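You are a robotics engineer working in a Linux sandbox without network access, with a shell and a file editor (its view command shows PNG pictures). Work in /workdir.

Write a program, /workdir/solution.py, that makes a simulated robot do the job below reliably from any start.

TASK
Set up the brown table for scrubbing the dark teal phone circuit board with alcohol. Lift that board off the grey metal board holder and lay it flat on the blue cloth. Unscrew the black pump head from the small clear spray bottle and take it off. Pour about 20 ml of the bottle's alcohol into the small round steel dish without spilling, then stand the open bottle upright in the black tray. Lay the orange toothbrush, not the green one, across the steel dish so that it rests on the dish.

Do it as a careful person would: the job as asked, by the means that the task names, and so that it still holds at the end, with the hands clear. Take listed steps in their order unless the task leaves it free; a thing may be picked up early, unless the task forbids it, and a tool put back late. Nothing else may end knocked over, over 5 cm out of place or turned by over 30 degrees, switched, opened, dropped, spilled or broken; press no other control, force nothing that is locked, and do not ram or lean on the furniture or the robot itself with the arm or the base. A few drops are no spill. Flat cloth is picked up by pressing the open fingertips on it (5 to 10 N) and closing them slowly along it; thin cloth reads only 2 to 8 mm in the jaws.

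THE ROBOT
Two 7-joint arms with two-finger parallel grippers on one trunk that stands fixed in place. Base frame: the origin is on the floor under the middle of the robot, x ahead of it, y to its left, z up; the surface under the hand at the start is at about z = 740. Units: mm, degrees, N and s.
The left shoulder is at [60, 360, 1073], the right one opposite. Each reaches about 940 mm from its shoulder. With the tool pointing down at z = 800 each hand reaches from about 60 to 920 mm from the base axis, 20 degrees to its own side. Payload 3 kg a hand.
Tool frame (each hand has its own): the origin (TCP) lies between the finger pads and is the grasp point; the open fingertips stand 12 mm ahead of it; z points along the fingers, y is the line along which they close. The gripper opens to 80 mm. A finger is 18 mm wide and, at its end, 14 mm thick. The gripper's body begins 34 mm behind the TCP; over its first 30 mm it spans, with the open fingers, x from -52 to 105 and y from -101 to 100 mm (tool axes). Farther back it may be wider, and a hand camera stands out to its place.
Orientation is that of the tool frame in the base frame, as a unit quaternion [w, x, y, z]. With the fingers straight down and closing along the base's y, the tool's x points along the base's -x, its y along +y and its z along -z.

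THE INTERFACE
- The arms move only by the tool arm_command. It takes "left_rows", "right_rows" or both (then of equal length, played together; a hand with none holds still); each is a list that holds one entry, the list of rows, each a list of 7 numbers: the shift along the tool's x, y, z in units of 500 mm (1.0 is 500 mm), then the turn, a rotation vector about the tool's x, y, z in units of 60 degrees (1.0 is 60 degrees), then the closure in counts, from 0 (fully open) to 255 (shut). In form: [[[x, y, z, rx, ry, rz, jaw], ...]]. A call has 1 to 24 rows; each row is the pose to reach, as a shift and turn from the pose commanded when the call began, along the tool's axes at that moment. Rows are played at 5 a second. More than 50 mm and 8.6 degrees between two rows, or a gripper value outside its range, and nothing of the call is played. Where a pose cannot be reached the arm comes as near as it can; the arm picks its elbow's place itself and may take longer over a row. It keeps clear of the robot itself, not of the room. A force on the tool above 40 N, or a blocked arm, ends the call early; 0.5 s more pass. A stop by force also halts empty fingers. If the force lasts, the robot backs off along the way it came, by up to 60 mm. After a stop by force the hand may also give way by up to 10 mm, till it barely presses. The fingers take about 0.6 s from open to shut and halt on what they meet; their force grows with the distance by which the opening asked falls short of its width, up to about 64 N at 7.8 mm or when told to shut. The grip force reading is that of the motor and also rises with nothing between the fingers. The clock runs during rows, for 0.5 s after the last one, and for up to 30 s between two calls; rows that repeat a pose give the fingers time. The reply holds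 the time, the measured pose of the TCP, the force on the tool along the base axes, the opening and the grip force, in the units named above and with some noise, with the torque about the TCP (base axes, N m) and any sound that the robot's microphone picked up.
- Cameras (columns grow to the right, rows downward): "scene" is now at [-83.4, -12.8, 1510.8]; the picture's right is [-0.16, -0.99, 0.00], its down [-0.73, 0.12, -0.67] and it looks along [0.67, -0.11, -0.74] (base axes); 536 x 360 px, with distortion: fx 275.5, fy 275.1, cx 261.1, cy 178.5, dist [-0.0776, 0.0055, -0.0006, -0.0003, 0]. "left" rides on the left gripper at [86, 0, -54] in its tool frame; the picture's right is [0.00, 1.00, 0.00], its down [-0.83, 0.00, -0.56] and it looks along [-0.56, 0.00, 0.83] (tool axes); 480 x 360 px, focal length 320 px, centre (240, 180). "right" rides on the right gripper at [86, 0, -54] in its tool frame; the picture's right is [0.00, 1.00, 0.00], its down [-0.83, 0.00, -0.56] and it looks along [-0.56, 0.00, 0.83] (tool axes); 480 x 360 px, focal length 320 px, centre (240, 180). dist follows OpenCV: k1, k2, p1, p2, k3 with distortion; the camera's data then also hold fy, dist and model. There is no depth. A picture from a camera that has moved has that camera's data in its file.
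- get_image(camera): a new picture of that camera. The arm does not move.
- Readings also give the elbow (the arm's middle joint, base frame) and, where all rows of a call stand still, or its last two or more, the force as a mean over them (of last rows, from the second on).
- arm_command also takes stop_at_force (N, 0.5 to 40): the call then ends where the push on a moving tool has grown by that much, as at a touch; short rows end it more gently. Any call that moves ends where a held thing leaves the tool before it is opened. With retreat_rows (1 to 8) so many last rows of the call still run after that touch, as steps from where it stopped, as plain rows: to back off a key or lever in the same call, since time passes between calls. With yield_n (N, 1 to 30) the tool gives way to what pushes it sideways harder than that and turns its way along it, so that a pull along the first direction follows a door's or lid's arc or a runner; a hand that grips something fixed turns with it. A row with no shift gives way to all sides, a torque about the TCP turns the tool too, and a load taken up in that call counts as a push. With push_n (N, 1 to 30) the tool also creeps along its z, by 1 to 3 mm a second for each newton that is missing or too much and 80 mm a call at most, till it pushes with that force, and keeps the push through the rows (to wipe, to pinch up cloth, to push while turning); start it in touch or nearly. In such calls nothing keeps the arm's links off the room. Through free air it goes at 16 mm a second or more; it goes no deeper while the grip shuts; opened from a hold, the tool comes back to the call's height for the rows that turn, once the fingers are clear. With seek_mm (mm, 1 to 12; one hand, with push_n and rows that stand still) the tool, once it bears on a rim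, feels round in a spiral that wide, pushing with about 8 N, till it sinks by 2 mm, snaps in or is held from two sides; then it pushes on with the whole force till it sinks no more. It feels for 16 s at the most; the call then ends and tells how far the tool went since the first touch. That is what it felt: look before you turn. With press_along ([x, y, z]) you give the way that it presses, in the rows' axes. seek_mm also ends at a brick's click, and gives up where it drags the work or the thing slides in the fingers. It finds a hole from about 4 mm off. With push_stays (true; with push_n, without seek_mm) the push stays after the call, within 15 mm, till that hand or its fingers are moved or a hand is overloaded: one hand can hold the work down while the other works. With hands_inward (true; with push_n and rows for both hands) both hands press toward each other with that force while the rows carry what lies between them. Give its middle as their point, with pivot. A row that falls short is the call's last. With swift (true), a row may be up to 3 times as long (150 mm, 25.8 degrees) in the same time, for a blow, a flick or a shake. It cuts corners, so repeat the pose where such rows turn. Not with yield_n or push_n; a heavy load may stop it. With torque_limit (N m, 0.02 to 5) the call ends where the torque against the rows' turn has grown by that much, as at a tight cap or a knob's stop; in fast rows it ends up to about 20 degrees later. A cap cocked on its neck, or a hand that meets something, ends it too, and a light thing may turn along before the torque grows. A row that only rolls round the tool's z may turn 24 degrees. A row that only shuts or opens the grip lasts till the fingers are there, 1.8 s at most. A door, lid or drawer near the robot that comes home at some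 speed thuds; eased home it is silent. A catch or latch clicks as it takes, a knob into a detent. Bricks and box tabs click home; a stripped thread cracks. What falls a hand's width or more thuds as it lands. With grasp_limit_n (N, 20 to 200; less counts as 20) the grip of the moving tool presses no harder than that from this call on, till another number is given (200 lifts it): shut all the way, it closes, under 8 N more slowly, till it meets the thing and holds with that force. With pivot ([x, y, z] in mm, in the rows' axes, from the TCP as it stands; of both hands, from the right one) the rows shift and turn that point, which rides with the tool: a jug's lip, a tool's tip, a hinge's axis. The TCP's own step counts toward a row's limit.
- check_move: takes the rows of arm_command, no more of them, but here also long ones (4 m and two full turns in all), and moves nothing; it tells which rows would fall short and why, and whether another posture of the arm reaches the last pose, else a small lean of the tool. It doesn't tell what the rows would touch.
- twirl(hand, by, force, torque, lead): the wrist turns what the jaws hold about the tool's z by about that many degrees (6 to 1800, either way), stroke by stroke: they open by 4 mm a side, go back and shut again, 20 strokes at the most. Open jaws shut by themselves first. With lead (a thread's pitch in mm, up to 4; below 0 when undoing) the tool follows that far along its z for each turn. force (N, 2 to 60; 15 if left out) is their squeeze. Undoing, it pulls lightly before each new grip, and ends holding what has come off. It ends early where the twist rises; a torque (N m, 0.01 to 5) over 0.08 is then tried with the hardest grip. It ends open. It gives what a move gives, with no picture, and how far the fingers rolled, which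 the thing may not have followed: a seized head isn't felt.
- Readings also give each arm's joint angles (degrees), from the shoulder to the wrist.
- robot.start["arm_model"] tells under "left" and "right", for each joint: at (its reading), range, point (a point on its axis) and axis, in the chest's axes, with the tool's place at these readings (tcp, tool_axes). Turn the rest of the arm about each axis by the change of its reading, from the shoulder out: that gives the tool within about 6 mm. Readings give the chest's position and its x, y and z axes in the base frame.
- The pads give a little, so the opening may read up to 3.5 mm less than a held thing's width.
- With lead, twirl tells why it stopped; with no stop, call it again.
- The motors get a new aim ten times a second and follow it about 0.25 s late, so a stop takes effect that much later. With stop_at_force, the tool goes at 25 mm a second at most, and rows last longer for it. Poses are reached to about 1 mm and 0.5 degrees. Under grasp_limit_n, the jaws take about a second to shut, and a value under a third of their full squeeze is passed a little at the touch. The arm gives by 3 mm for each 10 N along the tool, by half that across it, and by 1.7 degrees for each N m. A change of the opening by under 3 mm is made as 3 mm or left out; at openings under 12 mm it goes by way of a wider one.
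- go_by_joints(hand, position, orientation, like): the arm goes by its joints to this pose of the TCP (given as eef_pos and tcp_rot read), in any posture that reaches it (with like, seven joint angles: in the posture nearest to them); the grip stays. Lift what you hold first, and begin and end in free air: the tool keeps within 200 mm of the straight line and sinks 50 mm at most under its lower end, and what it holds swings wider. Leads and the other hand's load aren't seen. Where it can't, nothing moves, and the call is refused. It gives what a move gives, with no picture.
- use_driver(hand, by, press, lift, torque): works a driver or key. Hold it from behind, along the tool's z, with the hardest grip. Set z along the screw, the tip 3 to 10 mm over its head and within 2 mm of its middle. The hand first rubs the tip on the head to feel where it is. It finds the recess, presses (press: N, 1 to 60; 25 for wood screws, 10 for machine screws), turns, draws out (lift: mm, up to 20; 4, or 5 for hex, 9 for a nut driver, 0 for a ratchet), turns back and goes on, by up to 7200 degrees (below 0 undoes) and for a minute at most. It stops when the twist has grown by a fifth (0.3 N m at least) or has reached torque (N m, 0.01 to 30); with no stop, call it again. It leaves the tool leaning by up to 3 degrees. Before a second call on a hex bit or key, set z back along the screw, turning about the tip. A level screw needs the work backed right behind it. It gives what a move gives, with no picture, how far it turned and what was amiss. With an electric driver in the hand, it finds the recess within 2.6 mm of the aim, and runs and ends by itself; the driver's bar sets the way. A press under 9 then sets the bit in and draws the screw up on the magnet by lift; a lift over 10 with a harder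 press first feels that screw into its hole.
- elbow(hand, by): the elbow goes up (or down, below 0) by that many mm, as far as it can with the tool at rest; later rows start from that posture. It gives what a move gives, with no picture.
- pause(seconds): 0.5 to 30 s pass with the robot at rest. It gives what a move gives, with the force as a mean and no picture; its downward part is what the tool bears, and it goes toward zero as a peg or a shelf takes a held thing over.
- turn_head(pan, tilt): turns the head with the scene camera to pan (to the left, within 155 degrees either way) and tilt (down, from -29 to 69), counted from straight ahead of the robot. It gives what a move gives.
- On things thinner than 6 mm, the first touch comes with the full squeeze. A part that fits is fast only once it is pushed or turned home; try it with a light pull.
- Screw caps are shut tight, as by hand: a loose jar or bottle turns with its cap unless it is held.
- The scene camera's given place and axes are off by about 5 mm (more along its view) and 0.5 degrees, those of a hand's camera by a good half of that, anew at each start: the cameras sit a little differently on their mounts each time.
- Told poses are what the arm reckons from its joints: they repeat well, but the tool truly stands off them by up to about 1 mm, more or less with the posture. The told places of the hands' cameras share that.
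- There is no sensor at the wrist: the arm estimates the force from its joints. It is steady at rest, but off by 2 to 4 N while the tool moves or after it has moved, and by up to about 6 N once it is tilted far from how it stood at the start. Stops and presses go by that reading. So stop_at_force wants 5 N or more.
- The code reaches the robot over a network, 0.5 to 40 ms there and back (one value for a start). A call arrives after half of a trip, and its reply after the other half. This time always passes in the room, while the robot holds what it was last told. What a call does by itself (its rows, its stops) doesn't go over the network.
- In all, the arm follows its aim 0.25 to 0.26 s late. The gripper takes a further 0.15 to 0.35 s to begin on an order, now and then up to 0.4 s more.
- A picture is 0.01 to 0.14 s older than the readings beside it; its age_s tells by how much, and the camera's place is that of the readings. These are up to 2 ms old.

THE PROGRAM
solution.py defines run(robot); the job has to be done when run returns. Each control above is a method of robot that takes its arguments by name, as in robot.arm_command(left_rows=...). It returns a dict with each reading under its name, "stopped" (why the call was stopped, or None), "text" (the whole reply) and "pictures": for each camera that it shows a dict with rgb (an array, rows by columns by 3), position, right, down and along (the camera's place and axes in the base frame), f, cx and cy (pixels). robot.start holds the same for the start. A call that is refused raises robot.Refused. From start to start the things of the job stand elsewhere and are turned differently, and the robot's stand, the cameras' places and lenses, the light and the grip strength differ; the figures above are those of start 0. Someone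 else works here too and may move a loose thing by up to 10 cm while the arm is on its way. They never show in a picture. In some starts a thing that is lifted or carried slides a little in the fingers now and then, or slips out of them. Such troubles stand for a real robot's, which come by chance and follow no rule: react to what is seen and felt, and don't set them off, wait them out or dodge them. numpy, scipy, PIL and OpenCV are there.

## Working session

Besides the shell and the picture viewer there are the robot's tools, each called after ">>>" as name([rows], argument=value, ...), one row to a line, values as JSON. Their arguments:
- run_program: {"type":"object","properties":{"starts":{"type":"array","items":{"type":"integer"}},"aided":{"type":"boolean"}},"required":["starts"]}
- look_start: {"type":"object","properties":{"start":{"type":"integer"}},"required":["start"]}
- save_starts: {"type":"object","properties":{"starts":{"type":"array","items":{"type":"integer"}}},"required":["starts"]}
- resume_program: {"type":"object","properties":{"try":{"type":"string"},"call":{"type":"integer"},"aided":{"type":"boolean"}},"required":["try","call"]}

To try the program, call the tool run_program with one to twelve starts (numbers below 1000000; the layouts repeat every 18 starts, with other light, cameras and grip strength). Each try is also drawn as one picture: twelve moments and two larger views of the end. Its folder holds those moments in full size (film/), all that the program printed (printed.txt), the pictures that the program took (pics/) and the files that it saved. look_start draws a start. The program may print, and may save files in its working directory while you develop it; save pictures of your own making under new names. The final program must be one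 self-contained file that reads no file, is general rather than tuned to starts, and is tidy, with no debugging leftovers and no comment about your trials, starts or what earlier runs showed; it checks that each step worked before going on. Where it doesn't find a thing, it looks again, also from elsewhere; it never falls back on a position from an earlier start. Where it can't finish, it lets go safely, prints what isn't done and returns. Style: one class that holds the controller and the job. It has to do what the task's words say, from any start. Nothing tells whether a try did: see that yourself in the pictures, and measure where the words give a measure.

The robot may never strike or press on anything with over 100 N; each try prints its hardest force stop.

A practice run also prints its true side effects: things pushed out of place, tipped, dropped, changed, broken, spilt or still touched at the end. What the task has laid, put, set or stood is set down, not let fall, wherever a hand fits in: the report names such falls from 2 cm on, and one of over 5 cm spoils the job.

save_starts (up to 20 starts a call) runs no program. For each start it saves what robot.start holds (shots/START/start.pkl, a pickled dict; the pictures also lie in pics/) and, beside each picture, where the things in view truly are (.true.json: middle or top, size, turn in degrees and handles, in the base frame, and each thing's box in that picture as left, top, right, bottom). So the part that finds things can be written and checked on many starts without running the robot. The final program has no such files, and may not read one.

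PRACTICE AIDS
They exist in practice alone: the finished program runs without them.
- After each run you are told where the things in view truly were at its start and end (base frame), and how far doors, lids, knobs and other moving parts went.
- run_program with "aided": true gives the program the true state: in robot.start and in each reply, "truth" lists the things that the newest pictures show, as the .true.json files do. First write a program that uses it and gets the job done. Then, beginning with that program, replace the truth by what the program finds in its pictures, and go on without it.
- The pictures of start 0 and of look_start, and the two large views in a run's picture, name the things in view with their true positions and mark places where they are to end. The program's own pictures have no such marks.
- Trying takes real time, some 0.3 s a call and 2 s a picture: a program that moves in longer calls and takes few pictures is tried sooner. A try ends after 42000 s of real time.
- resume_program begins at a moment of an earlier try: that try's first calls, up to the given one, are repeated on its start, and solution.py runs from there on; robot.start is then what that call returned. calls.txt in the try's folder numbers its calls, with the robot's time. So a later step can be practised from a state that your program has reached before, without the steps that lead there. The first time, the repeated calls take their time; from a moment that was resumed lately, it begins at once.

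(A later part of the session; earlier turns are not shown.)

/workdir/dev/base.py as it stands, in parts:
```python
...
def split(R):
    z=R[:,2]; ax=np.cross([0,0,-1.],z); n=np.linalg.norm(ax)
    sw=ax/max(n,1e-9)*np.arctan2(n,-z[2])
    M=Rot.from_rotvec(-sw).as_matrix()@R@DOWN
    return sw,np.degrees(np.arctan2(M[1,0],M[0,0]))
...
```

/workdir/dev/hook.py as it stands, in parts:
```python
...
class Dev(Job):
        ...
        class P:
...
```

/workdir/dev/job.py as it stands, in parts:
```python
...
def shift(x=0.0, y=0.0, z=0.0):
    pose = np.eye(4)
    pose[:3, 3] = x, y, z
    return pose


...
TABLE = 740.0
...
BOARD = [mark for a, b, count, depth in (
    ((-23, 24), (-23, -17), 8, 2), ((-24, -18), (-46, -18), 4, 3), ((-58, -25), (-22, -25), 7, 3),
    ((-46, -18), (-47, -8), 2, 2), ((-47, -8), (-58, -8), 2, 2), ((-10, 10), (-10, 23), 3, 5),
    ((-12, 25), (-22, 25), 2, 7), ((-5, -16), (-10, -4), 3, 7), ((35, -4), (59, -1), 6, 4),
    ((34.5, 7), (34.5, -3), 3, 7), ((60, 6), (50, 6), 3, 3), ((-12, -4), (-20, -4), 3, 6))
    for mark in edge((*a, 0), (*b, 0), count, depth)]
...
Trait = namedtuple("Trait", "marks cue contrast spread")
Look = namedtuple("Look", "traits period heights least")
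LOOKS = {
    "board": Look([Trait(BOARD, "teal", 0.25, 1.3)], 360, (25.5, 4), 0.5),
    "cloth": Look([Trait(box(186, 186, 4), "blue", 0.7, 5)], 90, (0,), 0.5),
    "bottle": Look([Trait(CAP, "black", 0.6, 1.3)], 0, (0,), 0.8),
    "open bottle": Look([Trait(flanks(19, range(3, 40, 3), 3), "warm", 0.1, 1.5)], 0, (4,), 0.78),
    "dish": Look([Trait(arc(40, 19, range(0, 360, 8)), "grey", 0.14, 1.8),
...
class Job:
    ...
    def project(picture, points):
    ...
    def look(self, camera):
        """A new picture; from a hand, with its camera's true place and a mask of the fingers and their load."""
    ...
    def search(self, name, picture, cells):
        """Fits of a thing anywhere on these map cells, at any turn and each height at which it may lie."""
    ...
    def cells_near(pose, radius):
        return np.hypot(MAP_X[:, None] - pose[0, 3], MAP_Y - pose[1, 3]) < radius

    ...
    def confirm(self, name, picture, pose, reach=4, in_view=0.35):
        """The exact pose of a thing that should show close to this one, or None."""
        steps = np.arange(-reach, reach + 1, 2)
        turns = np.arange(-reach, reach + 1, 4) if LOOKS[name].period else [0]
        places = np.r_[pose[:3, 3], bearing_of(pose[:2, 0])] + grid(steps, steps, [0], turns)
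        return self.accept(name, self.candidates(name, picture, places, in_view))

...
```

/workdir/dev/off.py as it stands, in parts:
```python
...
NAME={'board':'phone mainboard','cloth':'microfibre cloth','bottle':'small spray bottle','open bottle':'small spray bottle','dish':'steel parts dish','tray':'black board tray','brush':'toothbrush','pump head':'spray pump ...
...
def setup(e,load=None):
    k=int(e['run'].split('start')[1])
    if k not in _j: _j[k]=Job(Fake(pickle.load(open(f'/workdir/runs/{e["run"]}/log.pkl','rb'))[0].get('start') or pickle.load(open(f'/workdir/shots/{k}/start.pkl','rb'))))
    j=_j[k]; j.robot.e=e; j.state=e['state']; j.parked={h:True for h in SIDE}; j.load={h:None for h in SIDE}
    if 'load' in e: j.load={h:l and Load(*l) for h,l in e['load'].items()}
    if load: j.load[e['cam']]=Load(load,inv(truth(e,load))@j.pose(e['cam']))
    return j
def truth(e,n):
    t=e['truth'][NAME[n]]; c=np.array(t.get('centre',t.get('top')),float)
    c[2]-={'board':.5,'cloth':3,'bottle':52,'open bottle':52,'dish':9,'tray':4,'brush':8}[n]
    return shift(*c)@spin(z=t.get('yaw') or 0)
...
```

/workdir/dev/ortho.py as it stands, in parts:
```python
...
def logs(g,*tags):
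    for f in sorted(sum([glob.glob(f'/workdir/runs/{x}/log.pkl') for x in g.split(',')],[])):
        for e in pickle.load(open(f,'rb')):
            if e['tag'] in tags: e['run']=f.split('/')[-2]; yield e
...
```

>>> run_program(starts=[0,3,7,12,13,14], aided=true)

```text
start 0: the program ran to its end; ended at 330 s after 185 calls; force stops 0; side effects: none; picture: runs/033_start0/film.png
truly, at the start (base frame, mm): phone mainboard middle [549.0, 350.0, 766.0], turned -90.0 degrees; microfibre cloth middle [703.0, 48.0, 743.0], its own corners [[605.0, 141.0, 743.0], [609.0, -45.0, 743.0], [795.0, -42.0, 743.0], [791.0, 143.0, 743.0]], 100% lying open; small spray bottle middle [528.0, 0.0, 792.0], turned -90.0 degrees; steel parts dish middle [447.0, 62.0, 749.0], turned -167.0 degrees; black board tray top [694.0, -191.0, 744.0], turned -112.0 degrees; toothbrush middle [438.0, -250.0, 748.0], turned -76.0 degrees; spray pump head middle [528.0, 0.0, 800.0], turned -90.0 degrees; right holder jaw middle [549.0, 321.0, 757.0], slid to 0.0 (shut -4.0, open 16.0); flat precision screwdriver middle [756.0, 194.0, 746.0], turned 14.0 degrees; cross precision screwdriver middle [771.0, 240.0, 746.0], turned -6.0 degrees; circuit board holder middle [529.0, 350.0, 752.0], turned -90.0 degrees; left holder jaw middle [549.0, 379.0, 757.0], slid to 0.0 (shut -4.0, open 16.0); holder screw knob middle [549.0, 393.0, 751.0], turned to 0.0 degrees (shut -480.0, open 1920.0); cotton swab middle [726.0, 368.0, 742.0], turned -96.0 degrees; chip clamp slider middle [501.0, 395.0, 757.0], slid to 0.0 (shut 0.0, open 20.0); cotton swab middle [688.0, 429.0, 742.0], turned -138.0 degrees
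truly, at the end (base frame, mm): phone mainboard middle [706.0, 48.0, 747.0], turned -59.0 degrees; microfibre cloth middle [703.0, 48.0, 743.0], its own corners [[607.0, 140.0, 743.0], [608.0, -45.0, 743.0], [793.0, -40.0, 743.0], [792.0, 143.0, 743.0]], 100% lying open; small spray bottle middle [692.0, -193.0, 796.0], turned -99.0 degrees; steel parts dish middle [447.0, 62.0, 749.0], turned -167.0 degrees; black board tray top [694.0, -191.0, 744.0], turned -112.0 degrees; toothbrush middle [451.0, 52.0, 761.0], turned -75.0 degrees; spray button middle [517.0, -397.0, 753.0], slid to -0.0 (shut 0.0, open 4.0); spray pump head middle [582.0, -397.0, 753.0], turned -90.0 degrees; left holder jaw middle [549.0, 379.0, 757.0], slid to -0.0 (shut -4.0, open 16.0); holder screw knob middle [549.0, 393.0, 751.0], turned to -0.0 degrees (shut -480.0, open 1920.0); circuit board holder middle [529.0, 350.0, 752.0], turned -90.0 degrees; right holder jaw middle [549.0, 321.0, 757.0], slid to -0.0 (shut -4.0, open 16.0); cleaner start button middle [693.0, -501.0, 780.0], slid to -0.0 (shut 0.0, open 2.0); cleaner lid middle [759.0, -440.0, 856.0], turned to -0.0 degrees (shut 0.0, open 105.0)
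truly, parts that move: right holder jaw slides from -4 (shut) to 16 (open) mm: 0 at the start, 0 to 0 on the way, -0 at the end; left holder jaw slides from -4 (shut) to 16 (open) mm: 0 at the start, 0 to 0 on the way, -0 at the end; holder screw knob turns from -480 (shut) to 1920 (open) degrees: 0 at the start, 0 to 0 on the way, -0 at the end; chip clamp slider slides from 0 (shut) to 20 (open) mm: 0 at the start, 0 to 0 on the way, 0 at the end; cleaner lid turns from 0 (shut) to 105 (open) degrees: -0 at the start, -0 to -0 on the way, -0 at the end; cleaner start button slides from 0 (shut) to 2 (open) mm: -0 at the start, -0 to -0 on the way, -0 at the end; chip clamp lever turns from 0 (shut) to 80 (open) degrees: 0 at the start, 0 to 0 on the way, 0 at the end; spray button slides from 0 (shut) to 4 (open) mm: -0 at the start, -0 to -0 on the way, -0 at the end
About 21 ml are poured.
Done.
# t 330.3 levels 56.875 36.25 tips [90.2] least {'clot': 0.62, 'boar': 0.71, 'tray': 0.98, 'bott': 0.92, 'dish': 0.76, 'open': 0.83, 'brus': 0.7}

start 3: the program ran to its end; ended at 159 s after 114 calls; force stops 0; side effects: none; picture: runs/033_start3/film.png
truly, at the start (base frame, mm): phone mainboard middle [602.0, 300.0, 766.0], turned -90.0 degrees; microfibre cloth middle [753.0, -2.0, 743.0], its own corners [[655.0, 91.0, 743.0], [659.0, -95.0, 743.0], [845.0, -92.0, 743.0], [841.0, 93.0, 743.0]], 100% lying open; small spray bottle middle [581.0, -50.0, 792.0], turned -90.0 degrees; steel parts dish middle [489.0, 145.0, 749.0], turned 89.0 degrees; black board tray top [949.0, -224.0, 744.0], turned 64.0 degrees; toothbrush middle [471.0, -257.0, 748.0], turned -110.0 degrees; spray button middle [581.0, -50.0, 865.0], slid to -0.0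 (shut 0.0, open 4.0); spray pump head middle [581.0, -50.0, 800.0], turned -90.0 degrees; chip clamp lever middle [550.0, 283.0, 757.0], turned to 0.0 degrees (shut 0.0, open 80.0); right holder jaw middle [602.0, 271.0, 757.0], slid to 0.0 (shut -4.0, open 16.0); circuit board holder middle [582.0, 300.0, 752.0], turned -90.0 degrees; left holder jaw middle [602.0, 329.0, 757.0], slid to 0.0 (shut -4.0, open 16.0); chip clamp slider middle [554.0, 345.0, 757.0], slid to 0.0 (shut 0.0, open 20.0); holder screw knob middle [602.0, 343.0, 751.0], turned to 0.0 degrees (shut -480.0, open 1920.0); flat precision screwdriver middle [806.0, 144.0, 746.0], turned 14.0 degrees; cross precision screwdriver middle [821.0, 190.0, 746.0], turned -6.0 degrees
truly, at the end (base frame, mm): phone mainboard middle [602.0, 300.0, 766.0], turned -90.0 degrees; microfibre cloth middle [753.0, -2.0, 743.0], its own corners [[655.0, 91.0, 743.0], [659.0, -95.0, 743.0], [845.0, -92.0, 743.0], [841.0, 93.0, 743.0]], 100% lying open; small spray bottle middle [581.0, -50.0, 792.0], turned -90.0 degrees; steel parts dish middle [489.0, 145.0, 749.0], turned 89.0 degrees; black board tray top [949.0, -224.0, 744.0], turned 64.0 degrees; toothbrush middle [471.0, -257.0, 748.0], turned -110.0 degrees; holder screw knob middle [602.0, 343.0, 751.0], turned to 0.0 degrees (shut -480.0, open 1920.0); left holder jaw middle [602.0, 329.0, 757.0], slid to 0.0 (shut -4.0, open 16.0); circuit board holder middle [582.0, 300.0, 752.0], turned -90.0 degrees
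truly, parts that move: spray button slides from 0 (shut) to 4 (open) mm: -0 at the start, -0 to -0 on the way, -0 at the end; chip clamp lever turns from 0 (shut) to 80 (open) degrees: 0 at the start, 0 to 0 on the way, 0 at the end; right holder jaw slides from -4 (shut) to 16 (open) mm: 0 at the start, 0 to 0 on the way, 0 at the end; left holder jaw slides from -4 (shut) to 16 (open) mm: 0 at the start, 0 to 0 on the way, 0 at the end; chip clamp slider slides from 0 (shut) to 20 (open) mm: 0 at the start, 0 to 0 on the way, 0 at the end; holder screw knob turns from -480 (shut) to 1920 (open) degrees: 0 at the start, 0 to 0 on the way, 0 at the end; cleaner lid turns from 0 (shut) to 105 (open) degrees: -0 at the start, -0 to -0 on the way, -0 at the end
[16]   board #2 ok 0.85 at [612 302 744] err [11, 2, -22]
[23]   board #3 REJ 0.16 at [612 304 744] err [10, 5, -22]
[27]   board #4 REJ 0.35 at [602 299 765] err [0, -1, 0]
[29]   board #5 REJ 0.34 at [602 299 765] err [0, -1, 0]
[32]   board #6 REJ 0.26 at [602 299 765] err [0, 0, 0]
[36]   board #7 ok 0.50 at [892 335 744] err [291, 36, -22]
Trouble: the board is out of reach.
[47]   board #9 ok 0.53 at [895 338 744] err [294, 38, -22]
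[60]   board #12 ok 0.53 at [895 338 744] err [294, 38, -22]
Trouble: the board is out of reach.
[71]   board #14 ok 0.52 at [889 376 744] err [287, 76, -22]
[73]   board #15 ok 0.52 at [889 375 744] err [288, 76, -22]
[85]   board #18 ok 0.53 at [889 374 744] err [288, 75, -22]
Trouble: the board is out of reach.
[96]   board #20 ok 0.54 at [889 375 744] err [288, 75, -22]
[107]   board #23 ok 0.52 at [889 375 744] err [287, 76, -22]
Trouble: the board is out of reach.
[118]   board #25 ok 0.53 at [890 375 744] err [288, 75, -22]
[130]   board #28 ok 0.53 at [889 376 744] err [288, 76, -22]
Trouble: the board is out of reach.
[141]   board #30 ok 0.53 at [890 375 744] err [288, 76, -22]
[153]   board #33 ok 0.53 at [889 375 744] err [288, 75, -22]
Trouble: the board is out of reach.
Not done: laying the board on the cloth; taking the pump head off; pouring the alcohol; standing the bottle in the tray; laying the toothbrush across the dish.
# t 158.7 levels None None tips None least {'clot': 0.87, 'boar': 0.5}

start 7: the program ran to its end; ended at 323 s after 183 calls; force stops 0; side effects: none; picture: runs/033_start7/film.png
truly, at the start (base frame, mm): phone mainboard middle [525.0, 300.0, 766.0], turned -90.0 degrees; microfibre cloth middle [753.0, -2.0, 743.0], its own corners [[655.0, 91.0, 743.0], [659.0, -95.0, 743.0], [845.0, -92.0, 743.0], [841.0, 93.0, 743.0]], 100% lying open; small spray bottle middle [504.0, -50.0, 792.0], turned -90.0 degrees; steel parts dish middle [640.0, 247.0, 749.0], turned 52.0 degrees; black board tray top [757.0, -193.0, 744.0], turned -90.0 degrees; toothbrush middle [595.0, -5.0, 748.0], turned 70.0 degrees; spray button middle [504.0, -50.0, 865.0], slid to -0.0 (shut 0.0, open 4.0); spray pump head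 middle [504.0, -50.0, 800.0], turned -90.0 degrees; right holder jaw middle [525.0, 271.0, 757.0], slid to 0.0 (shut -4.0, open 16.0); left holder jaw middle [525.0, 329.0, 757.0], slid to 0.0 (shut -4.0, open 16.0); holder screw knob middle [525.0, 343.0, 751.0], turned to 0.0 degrees (shut -480.0, open 1920.0); circuit board holder middle [505.0, 300.0, 752.0], turned -90.0 degrees; chip clamp slider middle [477.0, 345.0, 757.0], slid to 0.0 (shut 0.0, open 20.0); cotton swab middle [738.0, 379.0, 742.0], turned -138.0 degrees; cotton swab middle [776.0, 318.0, 742.0], turned -96.0 degrees; cotton swab middle [812.0, 350.0, 742.0], turned -66.0 degrees
truly, at the end (base frame, mm): phone mainboard middle [754.0, -4.0, 747.0], turned -59.0 degrees; microfibre cloth middle [753.0, -2.0, 743.0], its own corners [[656.0, 90.0, 743.0], [659.0, -95.0, 743.0], [844.0, -91.0, 743.0], [842.0, 94.0, 743.0]], 100% lying open; small spray bottle middle [760.0, -192.0, 796.0], turned -77.0 degrees; steel parts dish middle [640.0, 247.0, 749.0], turned 52.0 degrees; black board tray top [757.0, -193.0, 744.0], turned -90.0 degrees; toothbrush middle [641.0, 254.0, 761.0], turned 89.0 degrees; chip clamp slider middle [477.0, 345.0, 757.0], slid to 0.0 (shut 0.0, open 20.0); holder screw knob middle [525.0, 343.0, 751.0], turned to 0.0 degrees (shut -480.0, open 1920.0); left holder jaw middle [525.0, 329.0, 757.0], slid to 0.0 (shut -4.0, open 16.0); circuit board holder middle [505.0, 300.0, 752.0], turned -90.0 degrees; right holder jaw middle [525.0, 271.0, 757.0], slid to -0.0 (shut -4.0, open 16.0)
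truly, parts that move: spray button slides from 0 (shut) to 4 (open) mm: -0 at the start, -0 to -0 on the way, -0 at the end; right holder jaw slides from -4 (shut) to 16 (open) mm: 0 at the start, 0 to 0 on the way, -0 at the end; left holder jaw slides from -4 (shut) to 16 (open) mm: 0 at the start, 0 to 0 on the way, 0 at the end; holder screw knob turns from -480 (shut) to 1920 (open) degrees: 0 at the start, 0 to 0 on the way, 0 at the end; chip clamp slider slides from 0 (shut) to 20 (open) mm: 0 at the start, 0 to 0 on the way, 0 at the end; chip clamp lever turns from 0 (shut) to 80 (open) degrees: 0 at the start, 0 to 0 on the way, 0 at the end; cleaner lid turns from 0 (shut) to 105 (open) degrees: -0 at the start, -0 to -0 on the way, -0 at the end
About 22 ml are poured.
[293]   brush #29 ok 0.82 at [596   0 740] err [2, 5, 0]
[304] inhand brush right off [-5, 1, 1] tilt 6
Done.
# t 322.5 levels 43.125 21.5 tips [95.5] least {'clot': 0.84, 'boar': 0.76, 'tray': 0.93, 'bott': 0.86, 'dish': 0.86, 'open': 0.98, 'brus': 0.82}

start 12: the program ran to its end; ended at 320 s after 186 calls; force stops 0; side effects: none; picture: runs/033_start12/film.png
truly, at the start (base frame, mm): phone mainboard middle [621.0, 295.0, 766.0], turned -90.0 degrees; microfibre cloth middle [803.0, 48.0, 743.0], its own corners [[705.0, 141.0, 743.0], [709.0, -45.0, 743.0], [895.0, -42.0, 743.0], [891.0, 143.0, 743.0]], 100% lying open; small spray bottle middle [600.0, -55.0, 792.0], turned -90.0 degrees; steel parts dish middle [457.0, -22.0, 749.0], turned 136.0 degrees; black board tray top [907.0, -223.0, 744.0], turned -82.0 degrees; toothbrush middle [661.0, -187.0, 748.0], turned -21.0 degrees; chip clamp lever middle [569.0, 278.0, 757.0], turned to 0.0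 degrees (shut 0.0, open 80.0); right holder jaw middle [621.0, 266.0, 757.0], slid to 0.0 (shut -4.0, open 16.0); circuit board holder middle [601.0, 295.0, 752.0], turned -90.0 degrees; chip clamp slider middle [573.0, 340.0, 757.0], slid to 0.0 (shut 0.0, open 20.0); left holder jaw middle [621.0, 324.0, 757.0], slid to 0.0 (shut -4.0, open 16.0); holder screw knob middle [621.0, 338.0, 751.0], turned to 0.0 degrees (shut -480.0, open 1920.0); spray pump head middle [600.0, -55.0, 800.0], turned -90.0 degrees; flat precision screwdriver middle [856.0, 194.0, 746.0], turned 14.0 degrees; cleaner lid middle [859.0, -440.0, 856.0], turned to -0.0 degrees (shut 0.0, open 105.0); cross precision screwdriver middle [871.0, 240.0, 746.0], turned -6.0 degrees
truly, at the end (base frame, mm): phone mainboard middle [807.0, 35.0, 747.0], turned -30.0 degrees; microfibre cloth middle [803.0, 49.0, 743.0], its own corners [[706.0, 140.0, 743.0], [709.0, -44.0, 743.0], [894.0, -41.0, 743.0], [892.0, 145.0, 743.0]], 100% lying open; small spray bottle middle [904.0, -203.0, 796.0], turned -130.0 degrees; steel parts dish middle [457.0, -23.0, 749.0], turned 136.0 degrees; black board tray top [907.0, -223.0, 744.0], turned -82.0 degrees; toothbrush middle [460.0, -31.0, 761.0], turned -75.0 degrees; spray button middle [520.0, -297.0, 753.0], slid to -0.0 (shut 0.0, open 4.0); spray pump head middle [585.0, -298.0, 753.0], turned -90.0 degrees; holder screw knob middle [621.0, 338.0, 751.0], turned to -0.0 degrees (shut -480.0, open 1920.0); left holder jaw middle [621.0, 324.0, 757.0], slid to -0.0 (shut -4.0, open 16.0)
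truly, parts that move: chip clamp lever turns from 0 (shut) to 80 (open) degrees: 0 at the start, 0 to 0 on the way, 0 at the end; right holder jaw slides from -4 (shut) to 16 (open) mm: 0 at the start, 0 to 0 on the way, -0 at the end; chip clamp slider slides from 0 (shut) to 20 (open) mm: 0 at the start, 0 to 0 on the way, 0 at the end; left holder jaw slides from -4 (shut) to 16 (open) mm: 0 at the start, 0 to 0 on the way, -0 at the end; holder screw knob turns from -480 (shut) to 1920 (open) degrees: 0 at the start, 0 to 0 on the way, -0 at the end; cleaner lid turns from 0 (shut) to 105 (open) degrees: -0 at the start, -0 to -0 on the way, -0 at the end; cleaner start button slides from 0 (shut) to 2 (open) mm: -0 at the start, -0 to -0 on the way, -0 at the end; spray button slides from 0 (shut) to 4 (open) mm: -0 at the start, -0 to -0 on the way, -0 at the end
About 22 ml are poured.
Done.
# t 320.1 levels 53.375 31.75 tips [91.6] least {'clot': 0.63, 'boar': 0.83, 'tray': 0.97, 'bott': 0.96, 'dish': 0.63, 'open': 0.81, 'brus': 0.77}

start 13: the program ran to its end; ended at 316 s after 184 calls; force stops 0; side effects: none; picture: runs/033_start13/film.png
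truly, at the start (base frame, mm): phone mainboard middle [571.0, 306.0, 766.0], turned -90.0 degrees; microfibre cloth middle [753.0, 48.0, 743.0], its own corners [[655.0, 141.0, 743.0], [659.0, -45.0, 743.0], [845.0, -42.0, 743.0], [841.0, 143.0, 743.0]], 100% lying open; small spray bottle middle [550.0, -44.0, 792.0], turned -90.0 degrees; steel parts dish middle [401.0, 56.0, 749.0], turned 45.0 degrees; black board tray top [807.0, -162.0, 744.0], turned -169.0 degrees; toothbrush middle [503.0, -182.0, 748.0], turned 39.0 degrees; spray button middle [550.0, -44.0, 865.0], slid to -0.0 (shut 0.0, open 4.0); spray pump head middle [550.0, -44.0, 800.0], turned -90.0 degrees; right holder jaw middle [571.0, 277.0, 757.0], slid to 0.0 (shut -4.0, open 16.0); left holder jaw middle [571.0, 335.0, 757.0], slid to 0.0 (shut -4.0, open 16.0); circuit board holder middle [551.0, 306.0, 752.0], turned -90.0 degrees; holder screw knob middle [571.0, 349.0, 751.0], turned to 0.0 degrees (shut -480.0, open 1920.0); chip clamp slider middle [523.0, 351.0, 757.0], slid to 0.0 (shut 0.0, open 20.0); flat precision screwdriver middle [806.0, 194.0, 746.0], turned 14.0 degrees; cross precision screwdriver middle [821.0, 240.0, 746.0], turned -6.0 degrees; board tray middle [807.0, -162.0, 747.0], turned -169.0 degrees
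truly, at the end (base frame, mm): phone mainboard middle [756.0, 47.0, 747.0], turned -59.0 degrees; microfibre cloth middle [753.0, 48.0, 743.0], its own corners [[655.0, 140.0, 743.0], [659.0, -45.0, 743.0], [845.0, -42.0, 743.0], [841.0, 143.0, 743.0]], 100% lying open; small spray bottle middle [810.0, -163.0, 796.0], turned -96.0 degrees; steel parts dish middle [401.0, 56.0, 749.0], turned 45.0 degrees; black board tray top [807.0, -162.0, 744.0], turned -169.0 degrees; toothbrush middle [405.0, 71.0, 761.0], turned 90.0 degrees; holder screw knob middle [571.0, 349.0, 751.0], turned to 0.0 degrees (shut -480.0, open 1920.0); left holder jaw middle [571.0, 335.0, 757.0], slid to 0.0 (shut -4.0, open 16.0); circuit board holder middle [551.0, 306.0, 752.0], turned -90.0 degrees; right holder jaw middle [571.0, 277.0, 757.0], slid to 0.0 (shut -4.0, open 16.0)
truly, parts that move: spray button slides from 0 (shut) to 4 (open) mm: -0 at the start, -0 to -0 on the way, -0 at the end; right holder jaw slides from -4 (shut) to 16 (open) mm: 0 at the start, 0 to 0 on the way, 0 at the end; left holder jaw slides from -4 (shut) to 16 (open) mm: 0 at the start, 0 to 0 on the way, 0 at the end; holder screw knob turns from -480 (shut) to 1920 (open) degrees: 0 at the start, 0 to 0 on the way, 0 at the end; chip clamp slider slides from 0 (shut) to 20 (open) mm: 0 at the start, 0 to 0 on the way, 0 at the end; cleaner lid turns from 0 (shut) to 105 (open) degrees: -0 at the start, -0 to -0 on the way, -0 at the end; chip clamp lever turns from 0 (shut) to 80 (open) degrees: 0 at the start, 0 to 0 on the way, 0 at the end; cleaner start button slides from 0 (shut) to 2 (open) mm: -0 at the start, -0 to -0 on the way, -0 at the end
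About 20 ml are poured.
Done.
# t 316.0 levels 58.75 38.5 tips [88.9] least {'clot': 0.72, 'boar': 0.7, 'tray': 0.91, 'bott': 0.96, 'dish': 0.65, 'open': 0.94, 'brus': 0.86}

start 14: the program ran to its end; ended at 349 s after 196 calls; force stops 0; side effects: none; picture: runs/033_start14/film.png
truly, at the start (base frame, mm): phone mainboard middle [571.0, 300.0, 766.0], turned -90.0 degrees; microfibre cloth middle [753.0, 48.0, 743.0], its own corners [[655.0, 141.0, 743.0], [659.0, -45.0, 743.0], [845.0, -42.0, 743.0], [841.0, 144.0, 743.0]], 100% lying open; small spray bottle middle [550.0, -50.0, 792.0], turned -90.0 degrees; steel parts dish middle [401.0, 268.0, 749.0], turned -106.0 degrees; black board tray top [858.0, -182.0, 744.0], turned 22.0 degrees; toothbrush middle [661.0, -272.0, 748.0], turned -106.0 degrees; spray button middle [550.0, -50.0, 865.0], slid to -0.0 (shut 0.0, open 4.0); spray pump head middle [550.0, -50.0, 800.0], turned -90.0 degrees; right holder jaw middle [571.0, 271.0, 757.0], slid to 0.0 (shut -4.0, open 16.0); left holder jaw middle [571.0, 329.0, 757.0], slid to 0.0 (shut -4.0, open 16.0); circuit board holder middle [551.0, 300.0, 752.0], turned -90.0 degrees; holder screw knob middle [571.0, 343.0, 751.0], turned to 0.0 degrees (shut -480.0, open 1920.0); cleaner lid middle [809.0, -440.0, 856.0], turned to -0.0 degrees (shut 0.0, open 105.0); board tray middle [858.0, -182.0, 747.0], turned 22.0 degrees; flat precision screwdriver middle [806.0, 194.0, 746.0], turned 14.0 degrees; cross precision screwdriver middle [821.0, 240.0, 746.0], turned -6.0 degrees
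truly, at the end (base frame, mm): phone mainboard middle [755.0, 46.0, 747.0], turned -59.0 degrees; microfibre cloth middle [754.0, 48.0, 743.0], its own corners [[658.0, 140.0, 743.0], [659.0, -44.0, 743.0], [844.0, -41.0, 743.0], [843.0, 144.0, 743.0]], 100% lying open; small spray bottle middle [858.0, -182.0, 796.0], turned -86.0 degrees; steel parts dish middle [401.0, 268.0, 749.0], turned -106.0 degrees; black board tray top [858.0, -182.0, 744.0], turned 22.0 degrees; toothbrush middle [518.0, -261.0, 748.0], turned 30.0 degrees; holder screw knob middle [571.0, 343.0, 751.0], turned to 0.0 degrees (shut -480.0, open 1920.0); left holder jaw middle [571.0, 329.0, 757.0], slid to 0.0 (shut -4.0, open 16.0); circuit board holder middle [551.0, 300.0, 752.0], turned -90.0 degrees; right holder jaw middle [571.0, 271.0, 757.0], slid to -0.0 (shut -4.0, open 16.0)
truly, parts that move: spray button slides from 0 (shut) to 4 (open) mm: -0 at the start, -0 to -0 on the way, -0 at the end; right holder jaw slides from -4 (shut) to 16 (open) mm: 0 at the start, 0 to 0 on the way, -0 at the end; left holder jaw slides from -4 (shut) to 16 (open) mm: 0 at the start, 0 to 0 on the way, 0 at the end; holder screw knob turns from -480 (shut) to 1920 (open) degrees: 0 at the start, 0 to 0 on the way, 0 at the end; cleaner lid turns from 0 (shut) to 105 (open) degrees: -0 at the start, -0 to -0 on the way, -0 at the end; chip clamp slider slides from 0 (shut) to 20 (open) mm: 0 at the start, 0 to 0 on the way, 0 at the end; chip clamp lever turns from 0 (shut) to 80 (open) degrees: 0 at the start, 0 to 0 on the way, 0 at the end; cleaner start button slides from 0 (shut) to 2 (open) mm: -0 at the start, -0 to -0 on the way, -0 at the end
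About 20 ml are poured.
Trouble: the right hand fell short: out of reach.
Trouble: the right hand fell short: out of reach.
Trouble: the right hand fell short: out of reach.
Trouble: the right hand fell short: out of reach.
Trouble: the right hand fell short: out of reach.
Trouble: the right hand fell short: out of reach.
Not done: laying the toothbrush across the dish.
# t 348.7 levels 56.0 35.5 tips [90.6] least {'clot': 0.62, 'boar': 0.8, 'tray': 0.96, 'bott': 0.82, 'dish': 0.92, 'open': 0.98, 'brus': 0.95}
```

```bash
cd /workdir; head -40 runs/033_start3/trace.txt; cat dev/ortho.py | head -40; tail -42 runs/033_start14/trace.txt
```

```text
[5] look 0 scene survey: L[ 389  490 1100] R[ 389 -489 1100]
[10]     l travel [689  -2 962] e0.7/0.0 j[29 37  0 79  0 62 30] g80.0 
[10] look 1 left locate:cloth L[689  -1 962] R[ 390 -489 1100]
[10]   cloth #1 ok 0.87 at [755  -3 740] err [2, -1, 0]
[12]     l rise [689  -2 966] e0.2/0.0 j[29 37  0 79  0 63 30] g62.0 
[15]     l travel [556 306 966] e0.7/0.2 j[ 13   0  -7 135   0  44   6] g62.0 
[16]     l travel [556 306 966] e1.2/0.0 j[ 13   0  -7 135   0  44   6] g62.0 
[16] look 2 left locate:board L[556 307 967] R[ 390 -490 1100]
[16]   board #2 ok 0.85 at [612 302 744] err [11, 2, -22]
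[21]     l travel [612 308 967] e1.3/0.2 j[   5    8   -3  124   21   48 -101] g62.0 
[23]     l travel [612 308 800] e1.5/0.2 j[   5   28   -1  124   32   30 -113] g62.0 
[23] look 3 left approach:board L[612 309 801] R[ 390 -490 1100]
[23]   board #3 REJ 0.16 at [612 304 744] err [10, 5, -22]
[25]     l rise [612 309 966] e1.4/0.5 j[   7    8   -5  124   20   47 -100] g62.0 
[26]     l travel [611 359 965] e0.6/0.2 j[  8   8  -8 124   2  47 -90] g62.0 
[27]     l travel [611 359 966] e0.5/0.3 j[  8   8  -8 124   2  47 -90] g62.0 
[27] look 4 left locate:board L[611 359 965] R[ 390 -489 1100]
[27]   board #4 REJ 0.35 at [602 299 765] err [0, -1, 0]
[29]     l travel [613 365 965] e0.7/0.3 j[  8   8  -8 124   1  47 -90] g62.0 
[29]     l travel [613 365 966] e0.8/0.3 j[  8   8  -8 124   1  47 -90] g62.0 
[29] look 5 left locate:board L[612 365 965] R[ 390 -489 1100]
[29]   board #5 REJ 0.34 at [602 299 765] err [0, -1, 0]
[31]     l rise [612 365 987] e0.2/0.0 j[  8   6  -8 123   0  49 -89] g62.0 
[31]     l travel [592 355 987] e0.3/0.5 j[  8   3  -8 127   0  49 -88] g62.0 
[32]     l travel [592 355 987] e0.8/0.2 j[  8   3  -8 127   0  48 -88] g62.0 
[32] look 6 left locate:board L[593 354 987] R[ 390 -489 1100]
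[32]   board #6 REJ 0.26 at [602 299 765] err [0, 0, 0]
[35]     l travel [841 360 987] e1.0/0.2 j[  7  52 -14  50  11  77 -32] g62.0 
[36]     l travel [841 360 966] e1.2/0.2 j[  7  53 -13  53  11  74 -32] g62.0 
[36] look 7 left locate:board L[840 361 965] R[ 390 -489 1100]
[36]   board #7 ok 0.50 at [892 335 744] err [291, 36, -22]
[38]     l recover [ 840  361 1025] e0.5/0.1 j[  6  53 -13  44  10  83 -32] g62.0 
[42] look 8 scene survey: L[ 390  490 1100] R[ 390 -490 1100]
[47]     l travel [834 335 966] e0.6/0.4 j[ 1 50  1 56 -1 72  2] g62.0 
[47] look 9 left locate:board L[834 335 966] R[ 390 -489 1100]
[47]   board #9 ok 0.53 at [895 338 744] err [294, 38, -22]
[52]     l travel [697  -3 966] e0.9/0.3 j[25 39  6 76 -4 64 31] g62.0 
[53]     l travel [697  -3 962] e1.2/0.4 j[25 39  6 77 -4 63 32] g62.0 
[53] look 10 left locate:cloth L[697  -4 961] R[ 390 -489 1100]
[53]   cloth #10 ok 0.88 at [755  -3 740] err [2, -2, 0]
import numpy as np, cv2, pickle, glob
def project(pic,P):
    d=np.asarray(P,np.float32)-np.float32(pic['position']); z=np.maximum(d@np.float32(pic['along']),1)
    x,y=d@np.float32(pic['right'])/z,d@np.float32(pic['down'])/z
    if 'dist' in pic:
        k1,k2,p1,p2,k3=pic['dist']; r=np.minimum(x*x+y*y,3); g=1+r*(k1+r*(k2+r*k3))
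        x,y=x*g+2*p1*x*y+p2*(r+2*x*x),y*g+p1*(r+2*y*y)+2*p2*x*y
    return np.float32(pic['cx']+pic['f']*x-.5),np.float32(pic['cy']+pic.get('fy',pic['f'])*y-.5)
def ortho(pic,x0,x1,y0,y1,z,res,img=None):
    X,Y=np.meshgrid(np.arange(x1,x0,-res),np.arange(y1,y0,-res),indexing='ij')
    u,v=project(pic,np.stack([X,Y,np.full(X.shape,z)],-1))
    return cv2.remap(pic['rgb'] if img is None else img,u,v,cv2.INTER_LINEAR)
def logs(g,*tags):
    for f in sorted(sum([glob.glob(f'/workdir/runs/{x}/log.pkl') for x in g.split(',')],[])):
        for e in pickle.load(open(f,'rb')):
            if e['tag'] in tags: e['run']=f.split('/')[-2]; yield e
def sheet(ims,cols,out):
    h=max(i.shape[0] for i in ims); w=max(i.shape[1] for i in ims); W=np.zeros((h*((len(ims)+cols-1)//cols),w*cols,3),np.uint8)
    for k,i in enumerate(ims):
        if i.ndim==2: i=np.dstack([i]*3)
        W[k//cols*h:k//cols*h+i.shape[0],k%cols*w:k%cols*w+i.shape[1]]=np.clip(i,0,255)
    cv2.imwrite(out,W[...,::-1])
[275] look 26 right locate:dish L[ 390  489 1100] R[350 239 961]
[275]   dish #26 ok 0.92 at [400 270 740] err [-1, 2, 0]
[283]     r travel [ 616 -292  961] e2.3/0.2 j[ 28  10 -21 123   5  47 -27] g33.8 
[284]     r travel [ 616 -292  962] e0.9/0.3 j[ 28  10 -21 123   5  47 -26] g33.8 
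[284] look 27 right locate:brush L[ 390  489 1100] R[ 616 -292  962]
[284]   brush #27 ok 0.95 at [ 661 -270  740] err [1, 2, 0]
[289]     r travel [ 664 -258  962] e0.7/0.1 j[ 42  21 -35 110  15  52 105] g33.8 
[291]     r travel [ 664 -258  818] e1.0/0.2 j[ 36  36 -27 111  26  37  98] g33.8 
[291] look 28 right approach:brush L[ 390  489 1100] R[ 665 -258  818]
[291]   brush #28 ok 0.98 at [ 659 -274  740] err [-1, -2, 0]
[293]     r travel [ 662 -262  769] e1.2/0.2 j[ 33  42 -24 110  29  33  96] g33.8 
[293] look 29 right approach:brush L[ 390  489 1100] R[ 662 -263  768]
[293]   brush #29 ok 0.96 at [ 659 -274  740] err [-1, -2, 0]
[293]     r travel [ 662 -262  767] e0.5/0.3 j[ 33  42 -24 110  29  33  96] g33.8 
[295]     r lower [ 662 -262  753] e0.7/0.3 j[ 32  44 -23 109  30  32  95] g33.8 
[299]     r pick [ 663 -262  778] e1.1/0.1 j[ 34  41 -24 110  28  34  96] g12.2 
[300]     r carry [ 662 -261  801] e0.4/0.1 j[ 35  38 -26 111  27  36  97] g12.2 
[305]     r travel [400 271 801] e41.1/0.9 j[108  94 -86  80  89  88 118] g12.2 
[308]     r rise [418 234 885] e1.9/0.0 j[108  82 -85  81  77  89 118] g12.2 
[309]     r carry [417 236 801] e0.8/0.1 j[108  92 -84  80  86  86 118] g12.2 
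[310]     r travel [400 271 800] e38.3/0.9 j[108  94 -86  80  88  88 118] g12.2 
[311]     r rise [416 236 885] e0.8/0.0 j[108  82 -85  81  77  89 118] g12.2 
[313]     r carry [417 236 801] e1.2/0.0 j[108  92 -84  80  86  87 118] g12.0 
[314]     r travel [400 271 802] e37.4/1.0 j[108  94 -87  80  89  89 118] g12.0 
[315]     r rise [415 237 885] e0.9/0.0 j[108  83 -86  81  78  90 118] g12.0 
[317]     r carry [416 236 801] e0.6/0.1 j[108  91 -84  80  85  86 118] g12.0 
[317]     r travel [400 271 801] e36.2/0.9 j[108  94 -86  80  89  88 119] g12.0 
[319]     r rise [415 238 885] e1.1/0.1 j[108  82 -85  81  76  89 119] g12.0 
[320]     r carry [415 237 801] e1.3/0.1 j[108  91 -83  80  85  86 119] g12.0 
[321]     r travel [400 271 800] e35.9/0.9 j[108  95 -87  80  90  89 119] g12.0 
[323]     r rise [415 238 885] e0.8/0.1 j[108  82 -84  81  76  88 119] g12.0 
[324]     r carry [415 238 801] e0.7/0.1 j[108  92 -84  79  86  86 119] g12.0 
[325]     r travel [400 271 801] e35.3/0.7 j[108  95 -87  79  89  89 118] g12.0 
[326]     r rise [414 239 885] e0.5/0.1 j[108  82 -85  80  76  88 118] g12.0 
[327]     r rise [415 239 907] e0.5/0.1 j[108  81 -86  80  76  91 118] g12.0 
[332]     r travel [ 508 -265  906] e3.6/0.4 j[101  65 -91 139  73  72 -65] g12.0 
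[333]     r travel [ 508 -265  907] e1.0/0.1 j[100  65 -91 138  72  72 -65] g12.0 
[335]     r travel [ 508 -265  783] e0.5/0.2 j[ 93  70 -72 136  88  63 -69] g12.0 
[338]     r lower [ 508 -265  753] e1.1/0.2 j[ 90  71 -68 134  91  61 -70] g12.0 
[341]     r set_down [ 509 -265  813] e1.0/0.0 j[ 95  68 -77 137  84  65 -68] g25.2 
[342]     r recover [ 508 -265  874] e0.3/0.0 j[ 99  66 -86 139  76  69 -66] g25.2 
[344]     r rise [ 508 -265 1000] e0.8/0.1 j[ 104   64 -104  135   62   80  -62] g25.2 
```

```bash
cd /workdir; python3 - <<'EOF'
import pickle,numpy as np,cv2
L=pickle.load(open('runs/033_start3/log.pkl','rb'))
im=[L[k]['pic']['rgb'] for k in (1,2,3,4,5,6)]
cv2.imwrite('/tmp/a.png',np.vstack([np.hstack(im[:3]),np.hstack(im[3:])])[...,::-1])
EOF
```

```text
(no output)
```

View /tmp/a.png

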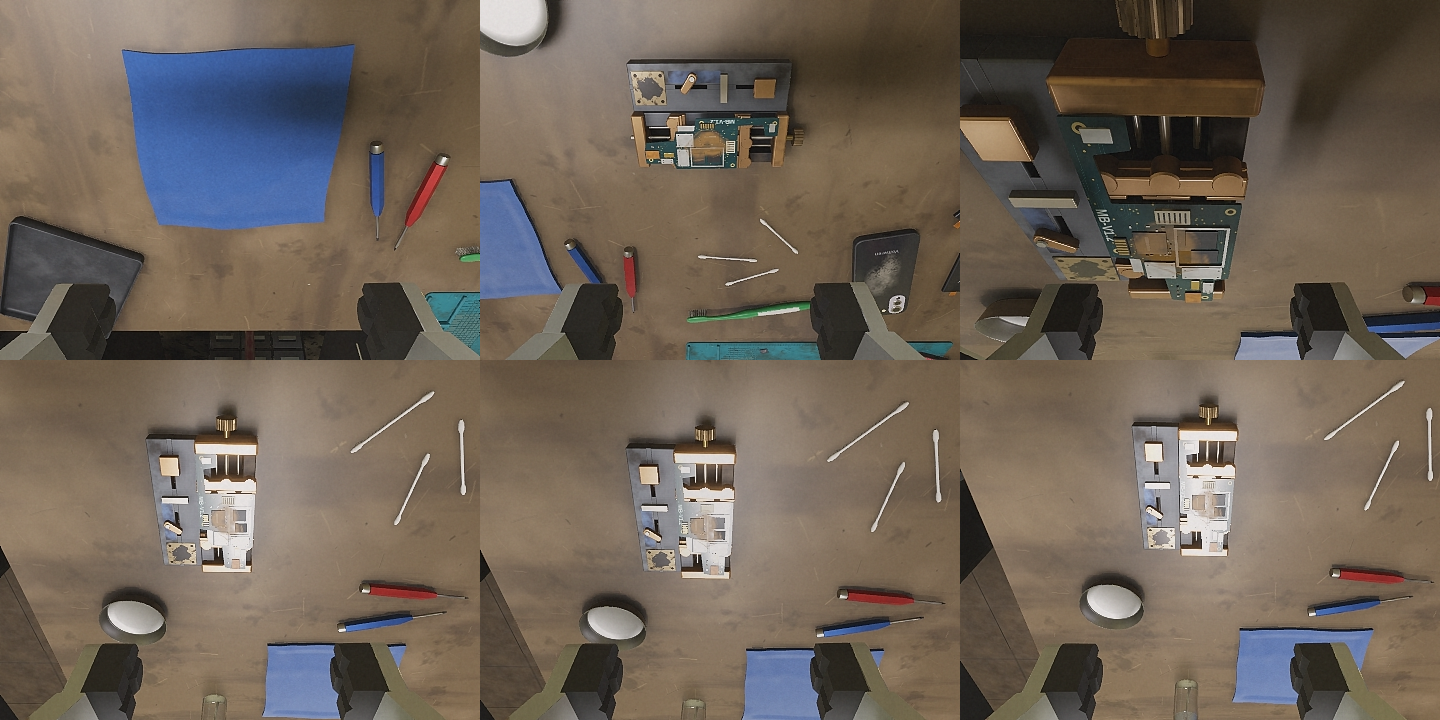

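```bash
cd /workdir; python3 - <<'EOF'
import pickle,numpy as np,re,glob
S=pickle.load(open('runs/033_start14/states.pkl','rb'))
st=pickle.load(open('runs/033_start14/log.pkl','rb'))[0]['start']
print(st['arm_model']['right']['range']); print(st['arm_model']['left']['range'])
for s in S:
    if 297<s['t']<312: print(s['t'],s['right_eef_pos'],s['right_elbow'],s['right_joint angles'],s['text'][:0])
print([s['text'][:600] for s in S if 304<s['t']<306])
sc={}
for f in glob.glob('runs/0[23]*/trace.txt'):
    tag=None
    for l in open(f):
        m=re.search(r'look \d+ \w+ (\S+)',l)
        if m: tag=m.group(1)
        m=re.search(r'board #\d+ (ok|REJ) ([\d.]+) at \[(.*?)\] err \[(.*?)\]',l)
        if m:
            e=np.array(eval(m.group(4))); z=int(m.group(3).split()[2])
            sc.setdefault((tag,z,bool(np.hypot(*e[:2])<15),bool(abs(e[2])<8)),[]).append(float(m.group(2)))
for k,v in sorted(sc.items()): print(k,len(v),sorted(v)[:8],max(v))
EOF
```

```text
[[-164.0, 164.0], [-99.0, 99.0], [-164.0, 164.0], [6.0, 174.0], [-164.0, 164.0], [-33.0, 179.0], [-209.0, 119.0]]
[[-164.0, 164.0], [-99.0, 99.0], [-164.0, 164.0], [6.0, 174.0], [-164.0, 164.0], [-33.0, 179.0], [-209.0, 119.0]]
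297.6 [663.5, -262.1, 753.0] [309.0, -238.0, 1245.8] [32.8, 44.2, -23.0, 109.4, 30.3, 32.6, 95.6] 
299.1 [662.7, -261.4, 777.9] [297.8, -240.0, 1261.9] [34.1, 41.1, -24.6, 110.8, 28.8, 34.5, 96.5] 
300.0 [662.9, -261.8, 801.5] [288.1, -243.0, 1274.7] [35.2, 38.2, -26.1, 111.8, 27.3, 36.4, 97.5] 
305.2 [418.6, 234.7, 802.3] [38.9, -34.9, 1044.0] [108.3, 94.5, -86.8, 80.6, 89.0, 88.8, 118.4] 
307.5 [417.3, 236.1, 885.1] [38.1, -36.0, 1106.0] [108.5, 82.9, -85.6, 81.3, 77.4, 89.4, 118.6] 
309.1 [417.5, 235.8, 800.8] [40.0, -34.9, 1052.9] [108.1, 92.0, -84.1, 80.4, 86.1, 86.6, 118.7] 
309.8 [416.5, 236.8, 800.8] [39.1, -35.0, 1045.1] [108.3, 94.0, -86.2, 80.3, 88.4, 88.3, 118.8] 
311.3 [417.0, 236.2, 885.0] [37.9, -36.0, 1105.9] [108.6, 82.8, -85.5, 81.4, 77.3, 89.3, 118.6] 
['t: 305.2\nleft_eef_pos: [390.2, 489.9, 1100.4]\nleft_tcp_rot: [-0.002, 0.001, 1.0, -0.002]\nleft_force: [-0.1, 2.2, -0.7]\nleft_ft_torque: [-0.13, -0.24, -0.04]\nleft_finger_gap: 64.1\nleft_gripper_force: 0.0\nleft_joint angles: [-21.4, -36.0, -0.1, 148.3, 0.0, 68.0, -21.5]\nleft_elbow: [-50.9, 317.0, 1377.1]\nright_eef_pos: [418.6, 234.7, 802.3]\nright_tcp_rot: [0.034, 0.711, 0.702, -0.035]\nright_force: [-0.4, -0.6, 0.5]\nright_ft_torque: [-0.05, -0.07, -0.01]\nright_finger_gap: 12.2\nright_gripper_force: 21.6\nright_joint angles: [108.3, 94.5, -86.8, 80.6, 89.0, 88.8, 118.4]\nright_elbow: [38.9, -34.9, 104']
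('approach:board', 744, True, False) 2 [0.16, 0.3] 0.3
('approach:board', 744, True, True) 9 [0.48, 0.49, 0.51, 0.52, 0.61, 0.64, 0.68, 0.78] 0.79
('approach:board', 765, True, True) 47 [0.68, 0.69, 0.69, 0.69, 0.69, 0.71, 0.71, 0.72] 0.83
('locate:board', 744, False, False) 20 [0.5, 0.51, 0.51, 0.51, 0.52, 0.52, 0.52, 0.52] 0.54
('locate:board', 744, False, True) 1 [0.26] 0.26
('locate:board', 744, True, False) 5 [0.42, 0.53, 0.55, 0.56, 0.85] 0.85
('locate:board', 744, True, True) 51 [0.46, 0.47, 0.58, 0.6, 0.68, 0.7, 0.7, 0.71] 0.94
('locate:board', 745, True, True) 8 [0.69, 0.74, 0.76, 0.85, 0.86, 0.86, 0.9, 0.92] 0.92
('locate:board', 765, False, False) 3 [0.27, 0.27, 0.28] 0.28
('locate:board', 765, True, True) 53 [0.26, 0.34, 0.35, 0.79, 0.8, 0.8, 0.81, 0.81] 0.89
```

```bash
cd /workdir; cat > dev/t9.py <<'EOF'
exec(open('/workdir/dev/off.py').read())
from multiprocessing import Pool
cv2.setNumThreads(1)
R='028*,029*,030*,031*,032*,033*'
E=[e for e in logs(R,'locate:board','approach:board')]
B=np.array(BOARD)
def split(v): m=B[:,3:5]@np.array(v)>0; return [B[m].tolist(),B[~m].tolist()]
V={'one':[BOARD],'y':split((0.01,1)),'xy':split((1,1)),'x-y':split((1,-1.01))}
def work(i):
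    e=E[i]; j=setup(e); p=j.look(e['cam']); t=truth(e,'board'); out={}
    u,v=j.project(p,t[None,:3,3]); vis=0<u[0]<480 and 0<v[0]<360
    c=np.array(p['position'])+np.array(p['along'])*(p['position'][2]-TABLE)/-p['along'][2]
    for k,parts in V.items():
        LOOKS['board']=Look([Trait(m,'teal',0.25,1.3) for m in parts],360,(4,),0.5)
        pos=neg=None
        if vis and t[2,3]<770 and e['truth'][NAME['board']].get('tilt',0)<8:
            j.accept=lambda n,f:f; f=j.confirm('board',p,t); del j.accept; pos=f[0][0] if f else 0
        if e['tag']=='locate:board':
            cells=j.cells_near(shift(*c),150)&~j.cells_near(t,110)
            f=j.search('board',p,cells) if cells.any() else []; neg=f[0][0] if f else 0
        out[k]=(pos,neg)
    return out
print({k:[len(x) for x in v] for k,v in V.items()},len(E))
with Pool() as P: O=P.map(work,range(len(E)))
for k in V:
    for tag in ('locate:board','approach:board'):
        print(k,tag,'pos',sorted((round(float(o[k][0]),2),e['run'][1:3]+'s'+e['run'][9:]) for o,e in zip(O,E) if o[k][0] is not None and e['tag']==tag)[:12])
    print(k,'neg',sorted((round(float(o[k][1]),2) for o in O if o[k][1] is not None),reverse=True)[:24])
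EOF
nproc; time python3 dev/t9.py
```

```text
2
{'one': [46], 'y': [22, 24], 'xy': [22, 24], 'x-y': [21, 25]} 155
one locate:board pos [(0.26, '33s3'), (0.34, '33s3'), (0.35, '33s3'), (0.47, '31s13'), (0.48, '31s13'), (0.6, '31s13'), (0.61, '31s13'), (0.69, '30s5'), (0.7, '29s5'), (0.7, '33s13'), (0.71, '28s0'), (0.71, '29s0')]
one approach:board pos [(0.51, '31s13'), (0.55, '31s13'), (0.56, '31s13'), (0.56, '31s13'), (0.66, '32s0'), (0.66, '32s7'), (0.68, '32s0'), (0.69, '28s0'), (0.69, '31s0'), (0.69, '31s0'), (0.69, '32s3'), (0.7, '33s0')]
one neg [0.54, 0.54, 0.54, 0.53, 0.53, 0.53, 0.53, 0.53, 0.53, 0.53, 0.53, 0.53, 0.52, 0.52, 0.52, 0.52, 0.51, 0.51, 0.51, 0.5, 0.39, 0.36, 0.36, 0.36]
y locate:board pos [(0.25, '33s3'), (0.34, '33s3'), (0.35, '33s3'), (0.46, '31s13'), (0.47, '31s13'), (0.59, '31s13'), (0.6, '31s13'), (0.67, '30s5'), (0.68, '33s13'), (0.69, '29s5'), (0.69, '29s8'), (0.7, '28s0')]
y approach:board pos [(0.51, '31s13'), (0.55, '31s13'), (0.56, '31s13'), (0.56, '31s13'), (0.65, '32s7'), (0.66, '32s0'), (0.67, '32s0'), (0.68, '28s0'), (0.68, '31s0'), (0.68, '31s0'), (0.68, '32s3'), (0.7, '33s0')]
y neg [0.54, 0.54, 0.53, 0.53, 0.53, 0.53, 0.53, 0.53, 0.53, 0.53, 0.53, 0.53, 0.52, 0.52, 0.52, 0.52, 0.51, 0.51, 0.51, 0.5, 0.39, 0.34, 0.31, 0.3]
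xy locate:board pos [(0.25, '33s3'), (0.34, '33s3'), (0.35, '33s3'), (0.46, '31s13'), (0.47, '31s13'), (0.59, '31s13'), (0.6, '31s13'), (0.67, '30s5'), (0.68, '33s13'), (0.69, '29s5'), (0.69, '29s8'), (0.7, '28s0')]
xy approach:board pos [(0.51, '31s13'), (0.55, '31s13'), (0.56, '31s13'), (0.56, '31s13'), (0.65, '32s7'), (0.66, '32s0'), (0.67, '32s0'), (0.68, '28s0'), (0.68, '31s0'), (0.68, '31s0'), (0.68, '32s3'), (0.7, '33s0')]
xy neg [0.54, 0.54, 0.53, 0.53, 0.53, 0.53, 0.53, 0.53, 0.53, 0.53, 0.53, 0.53, 0.52, 0.52, 0.52, 0.52, 0.51, 0.51, 0.51, 0.5, 0.39, 0.34, 0.31, 0.3]
x-y locate:board pos [(0.25, '33s3'), (0.34, '33s3'), (0.35, '33s3'), (0.46, '31s13'), (0.48, '31s13'), (0.59, '31s13'), (0.59, '31s13'), (0.68, '30s5'), (0.69, '29s5'), (0.69, '33s13'), (0.7, '29s8'), (0.71, '28s0')]
x-y approach:board pos [(0.51, '31s13'), (0.55, '31s13'), (0.56, '31s13'), (0.56, '31s13'), (0.66, '32s0'), (0.66, '32s7'), (0.68, '32s0'), (0.69, '28s0'), (0.69, '31s0'), (0.69, '31s0'), (0.69, '32s3'), (0.7, '33s0')]
x-y neg [0.54, 0.53, 0.53, 0.53, 0.53, 0.53, 0.52, 0.52, 0.52, 0.52, 0.52, 0.52, 0.52, 0.52, 0.51, 0.51, 0.51, 0.51, 0.5, 0.5, 0.39, 0.37, 0.35, 0.29]
real	0m41.359s
user	1m0.180s
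sys	0m4.038s
```

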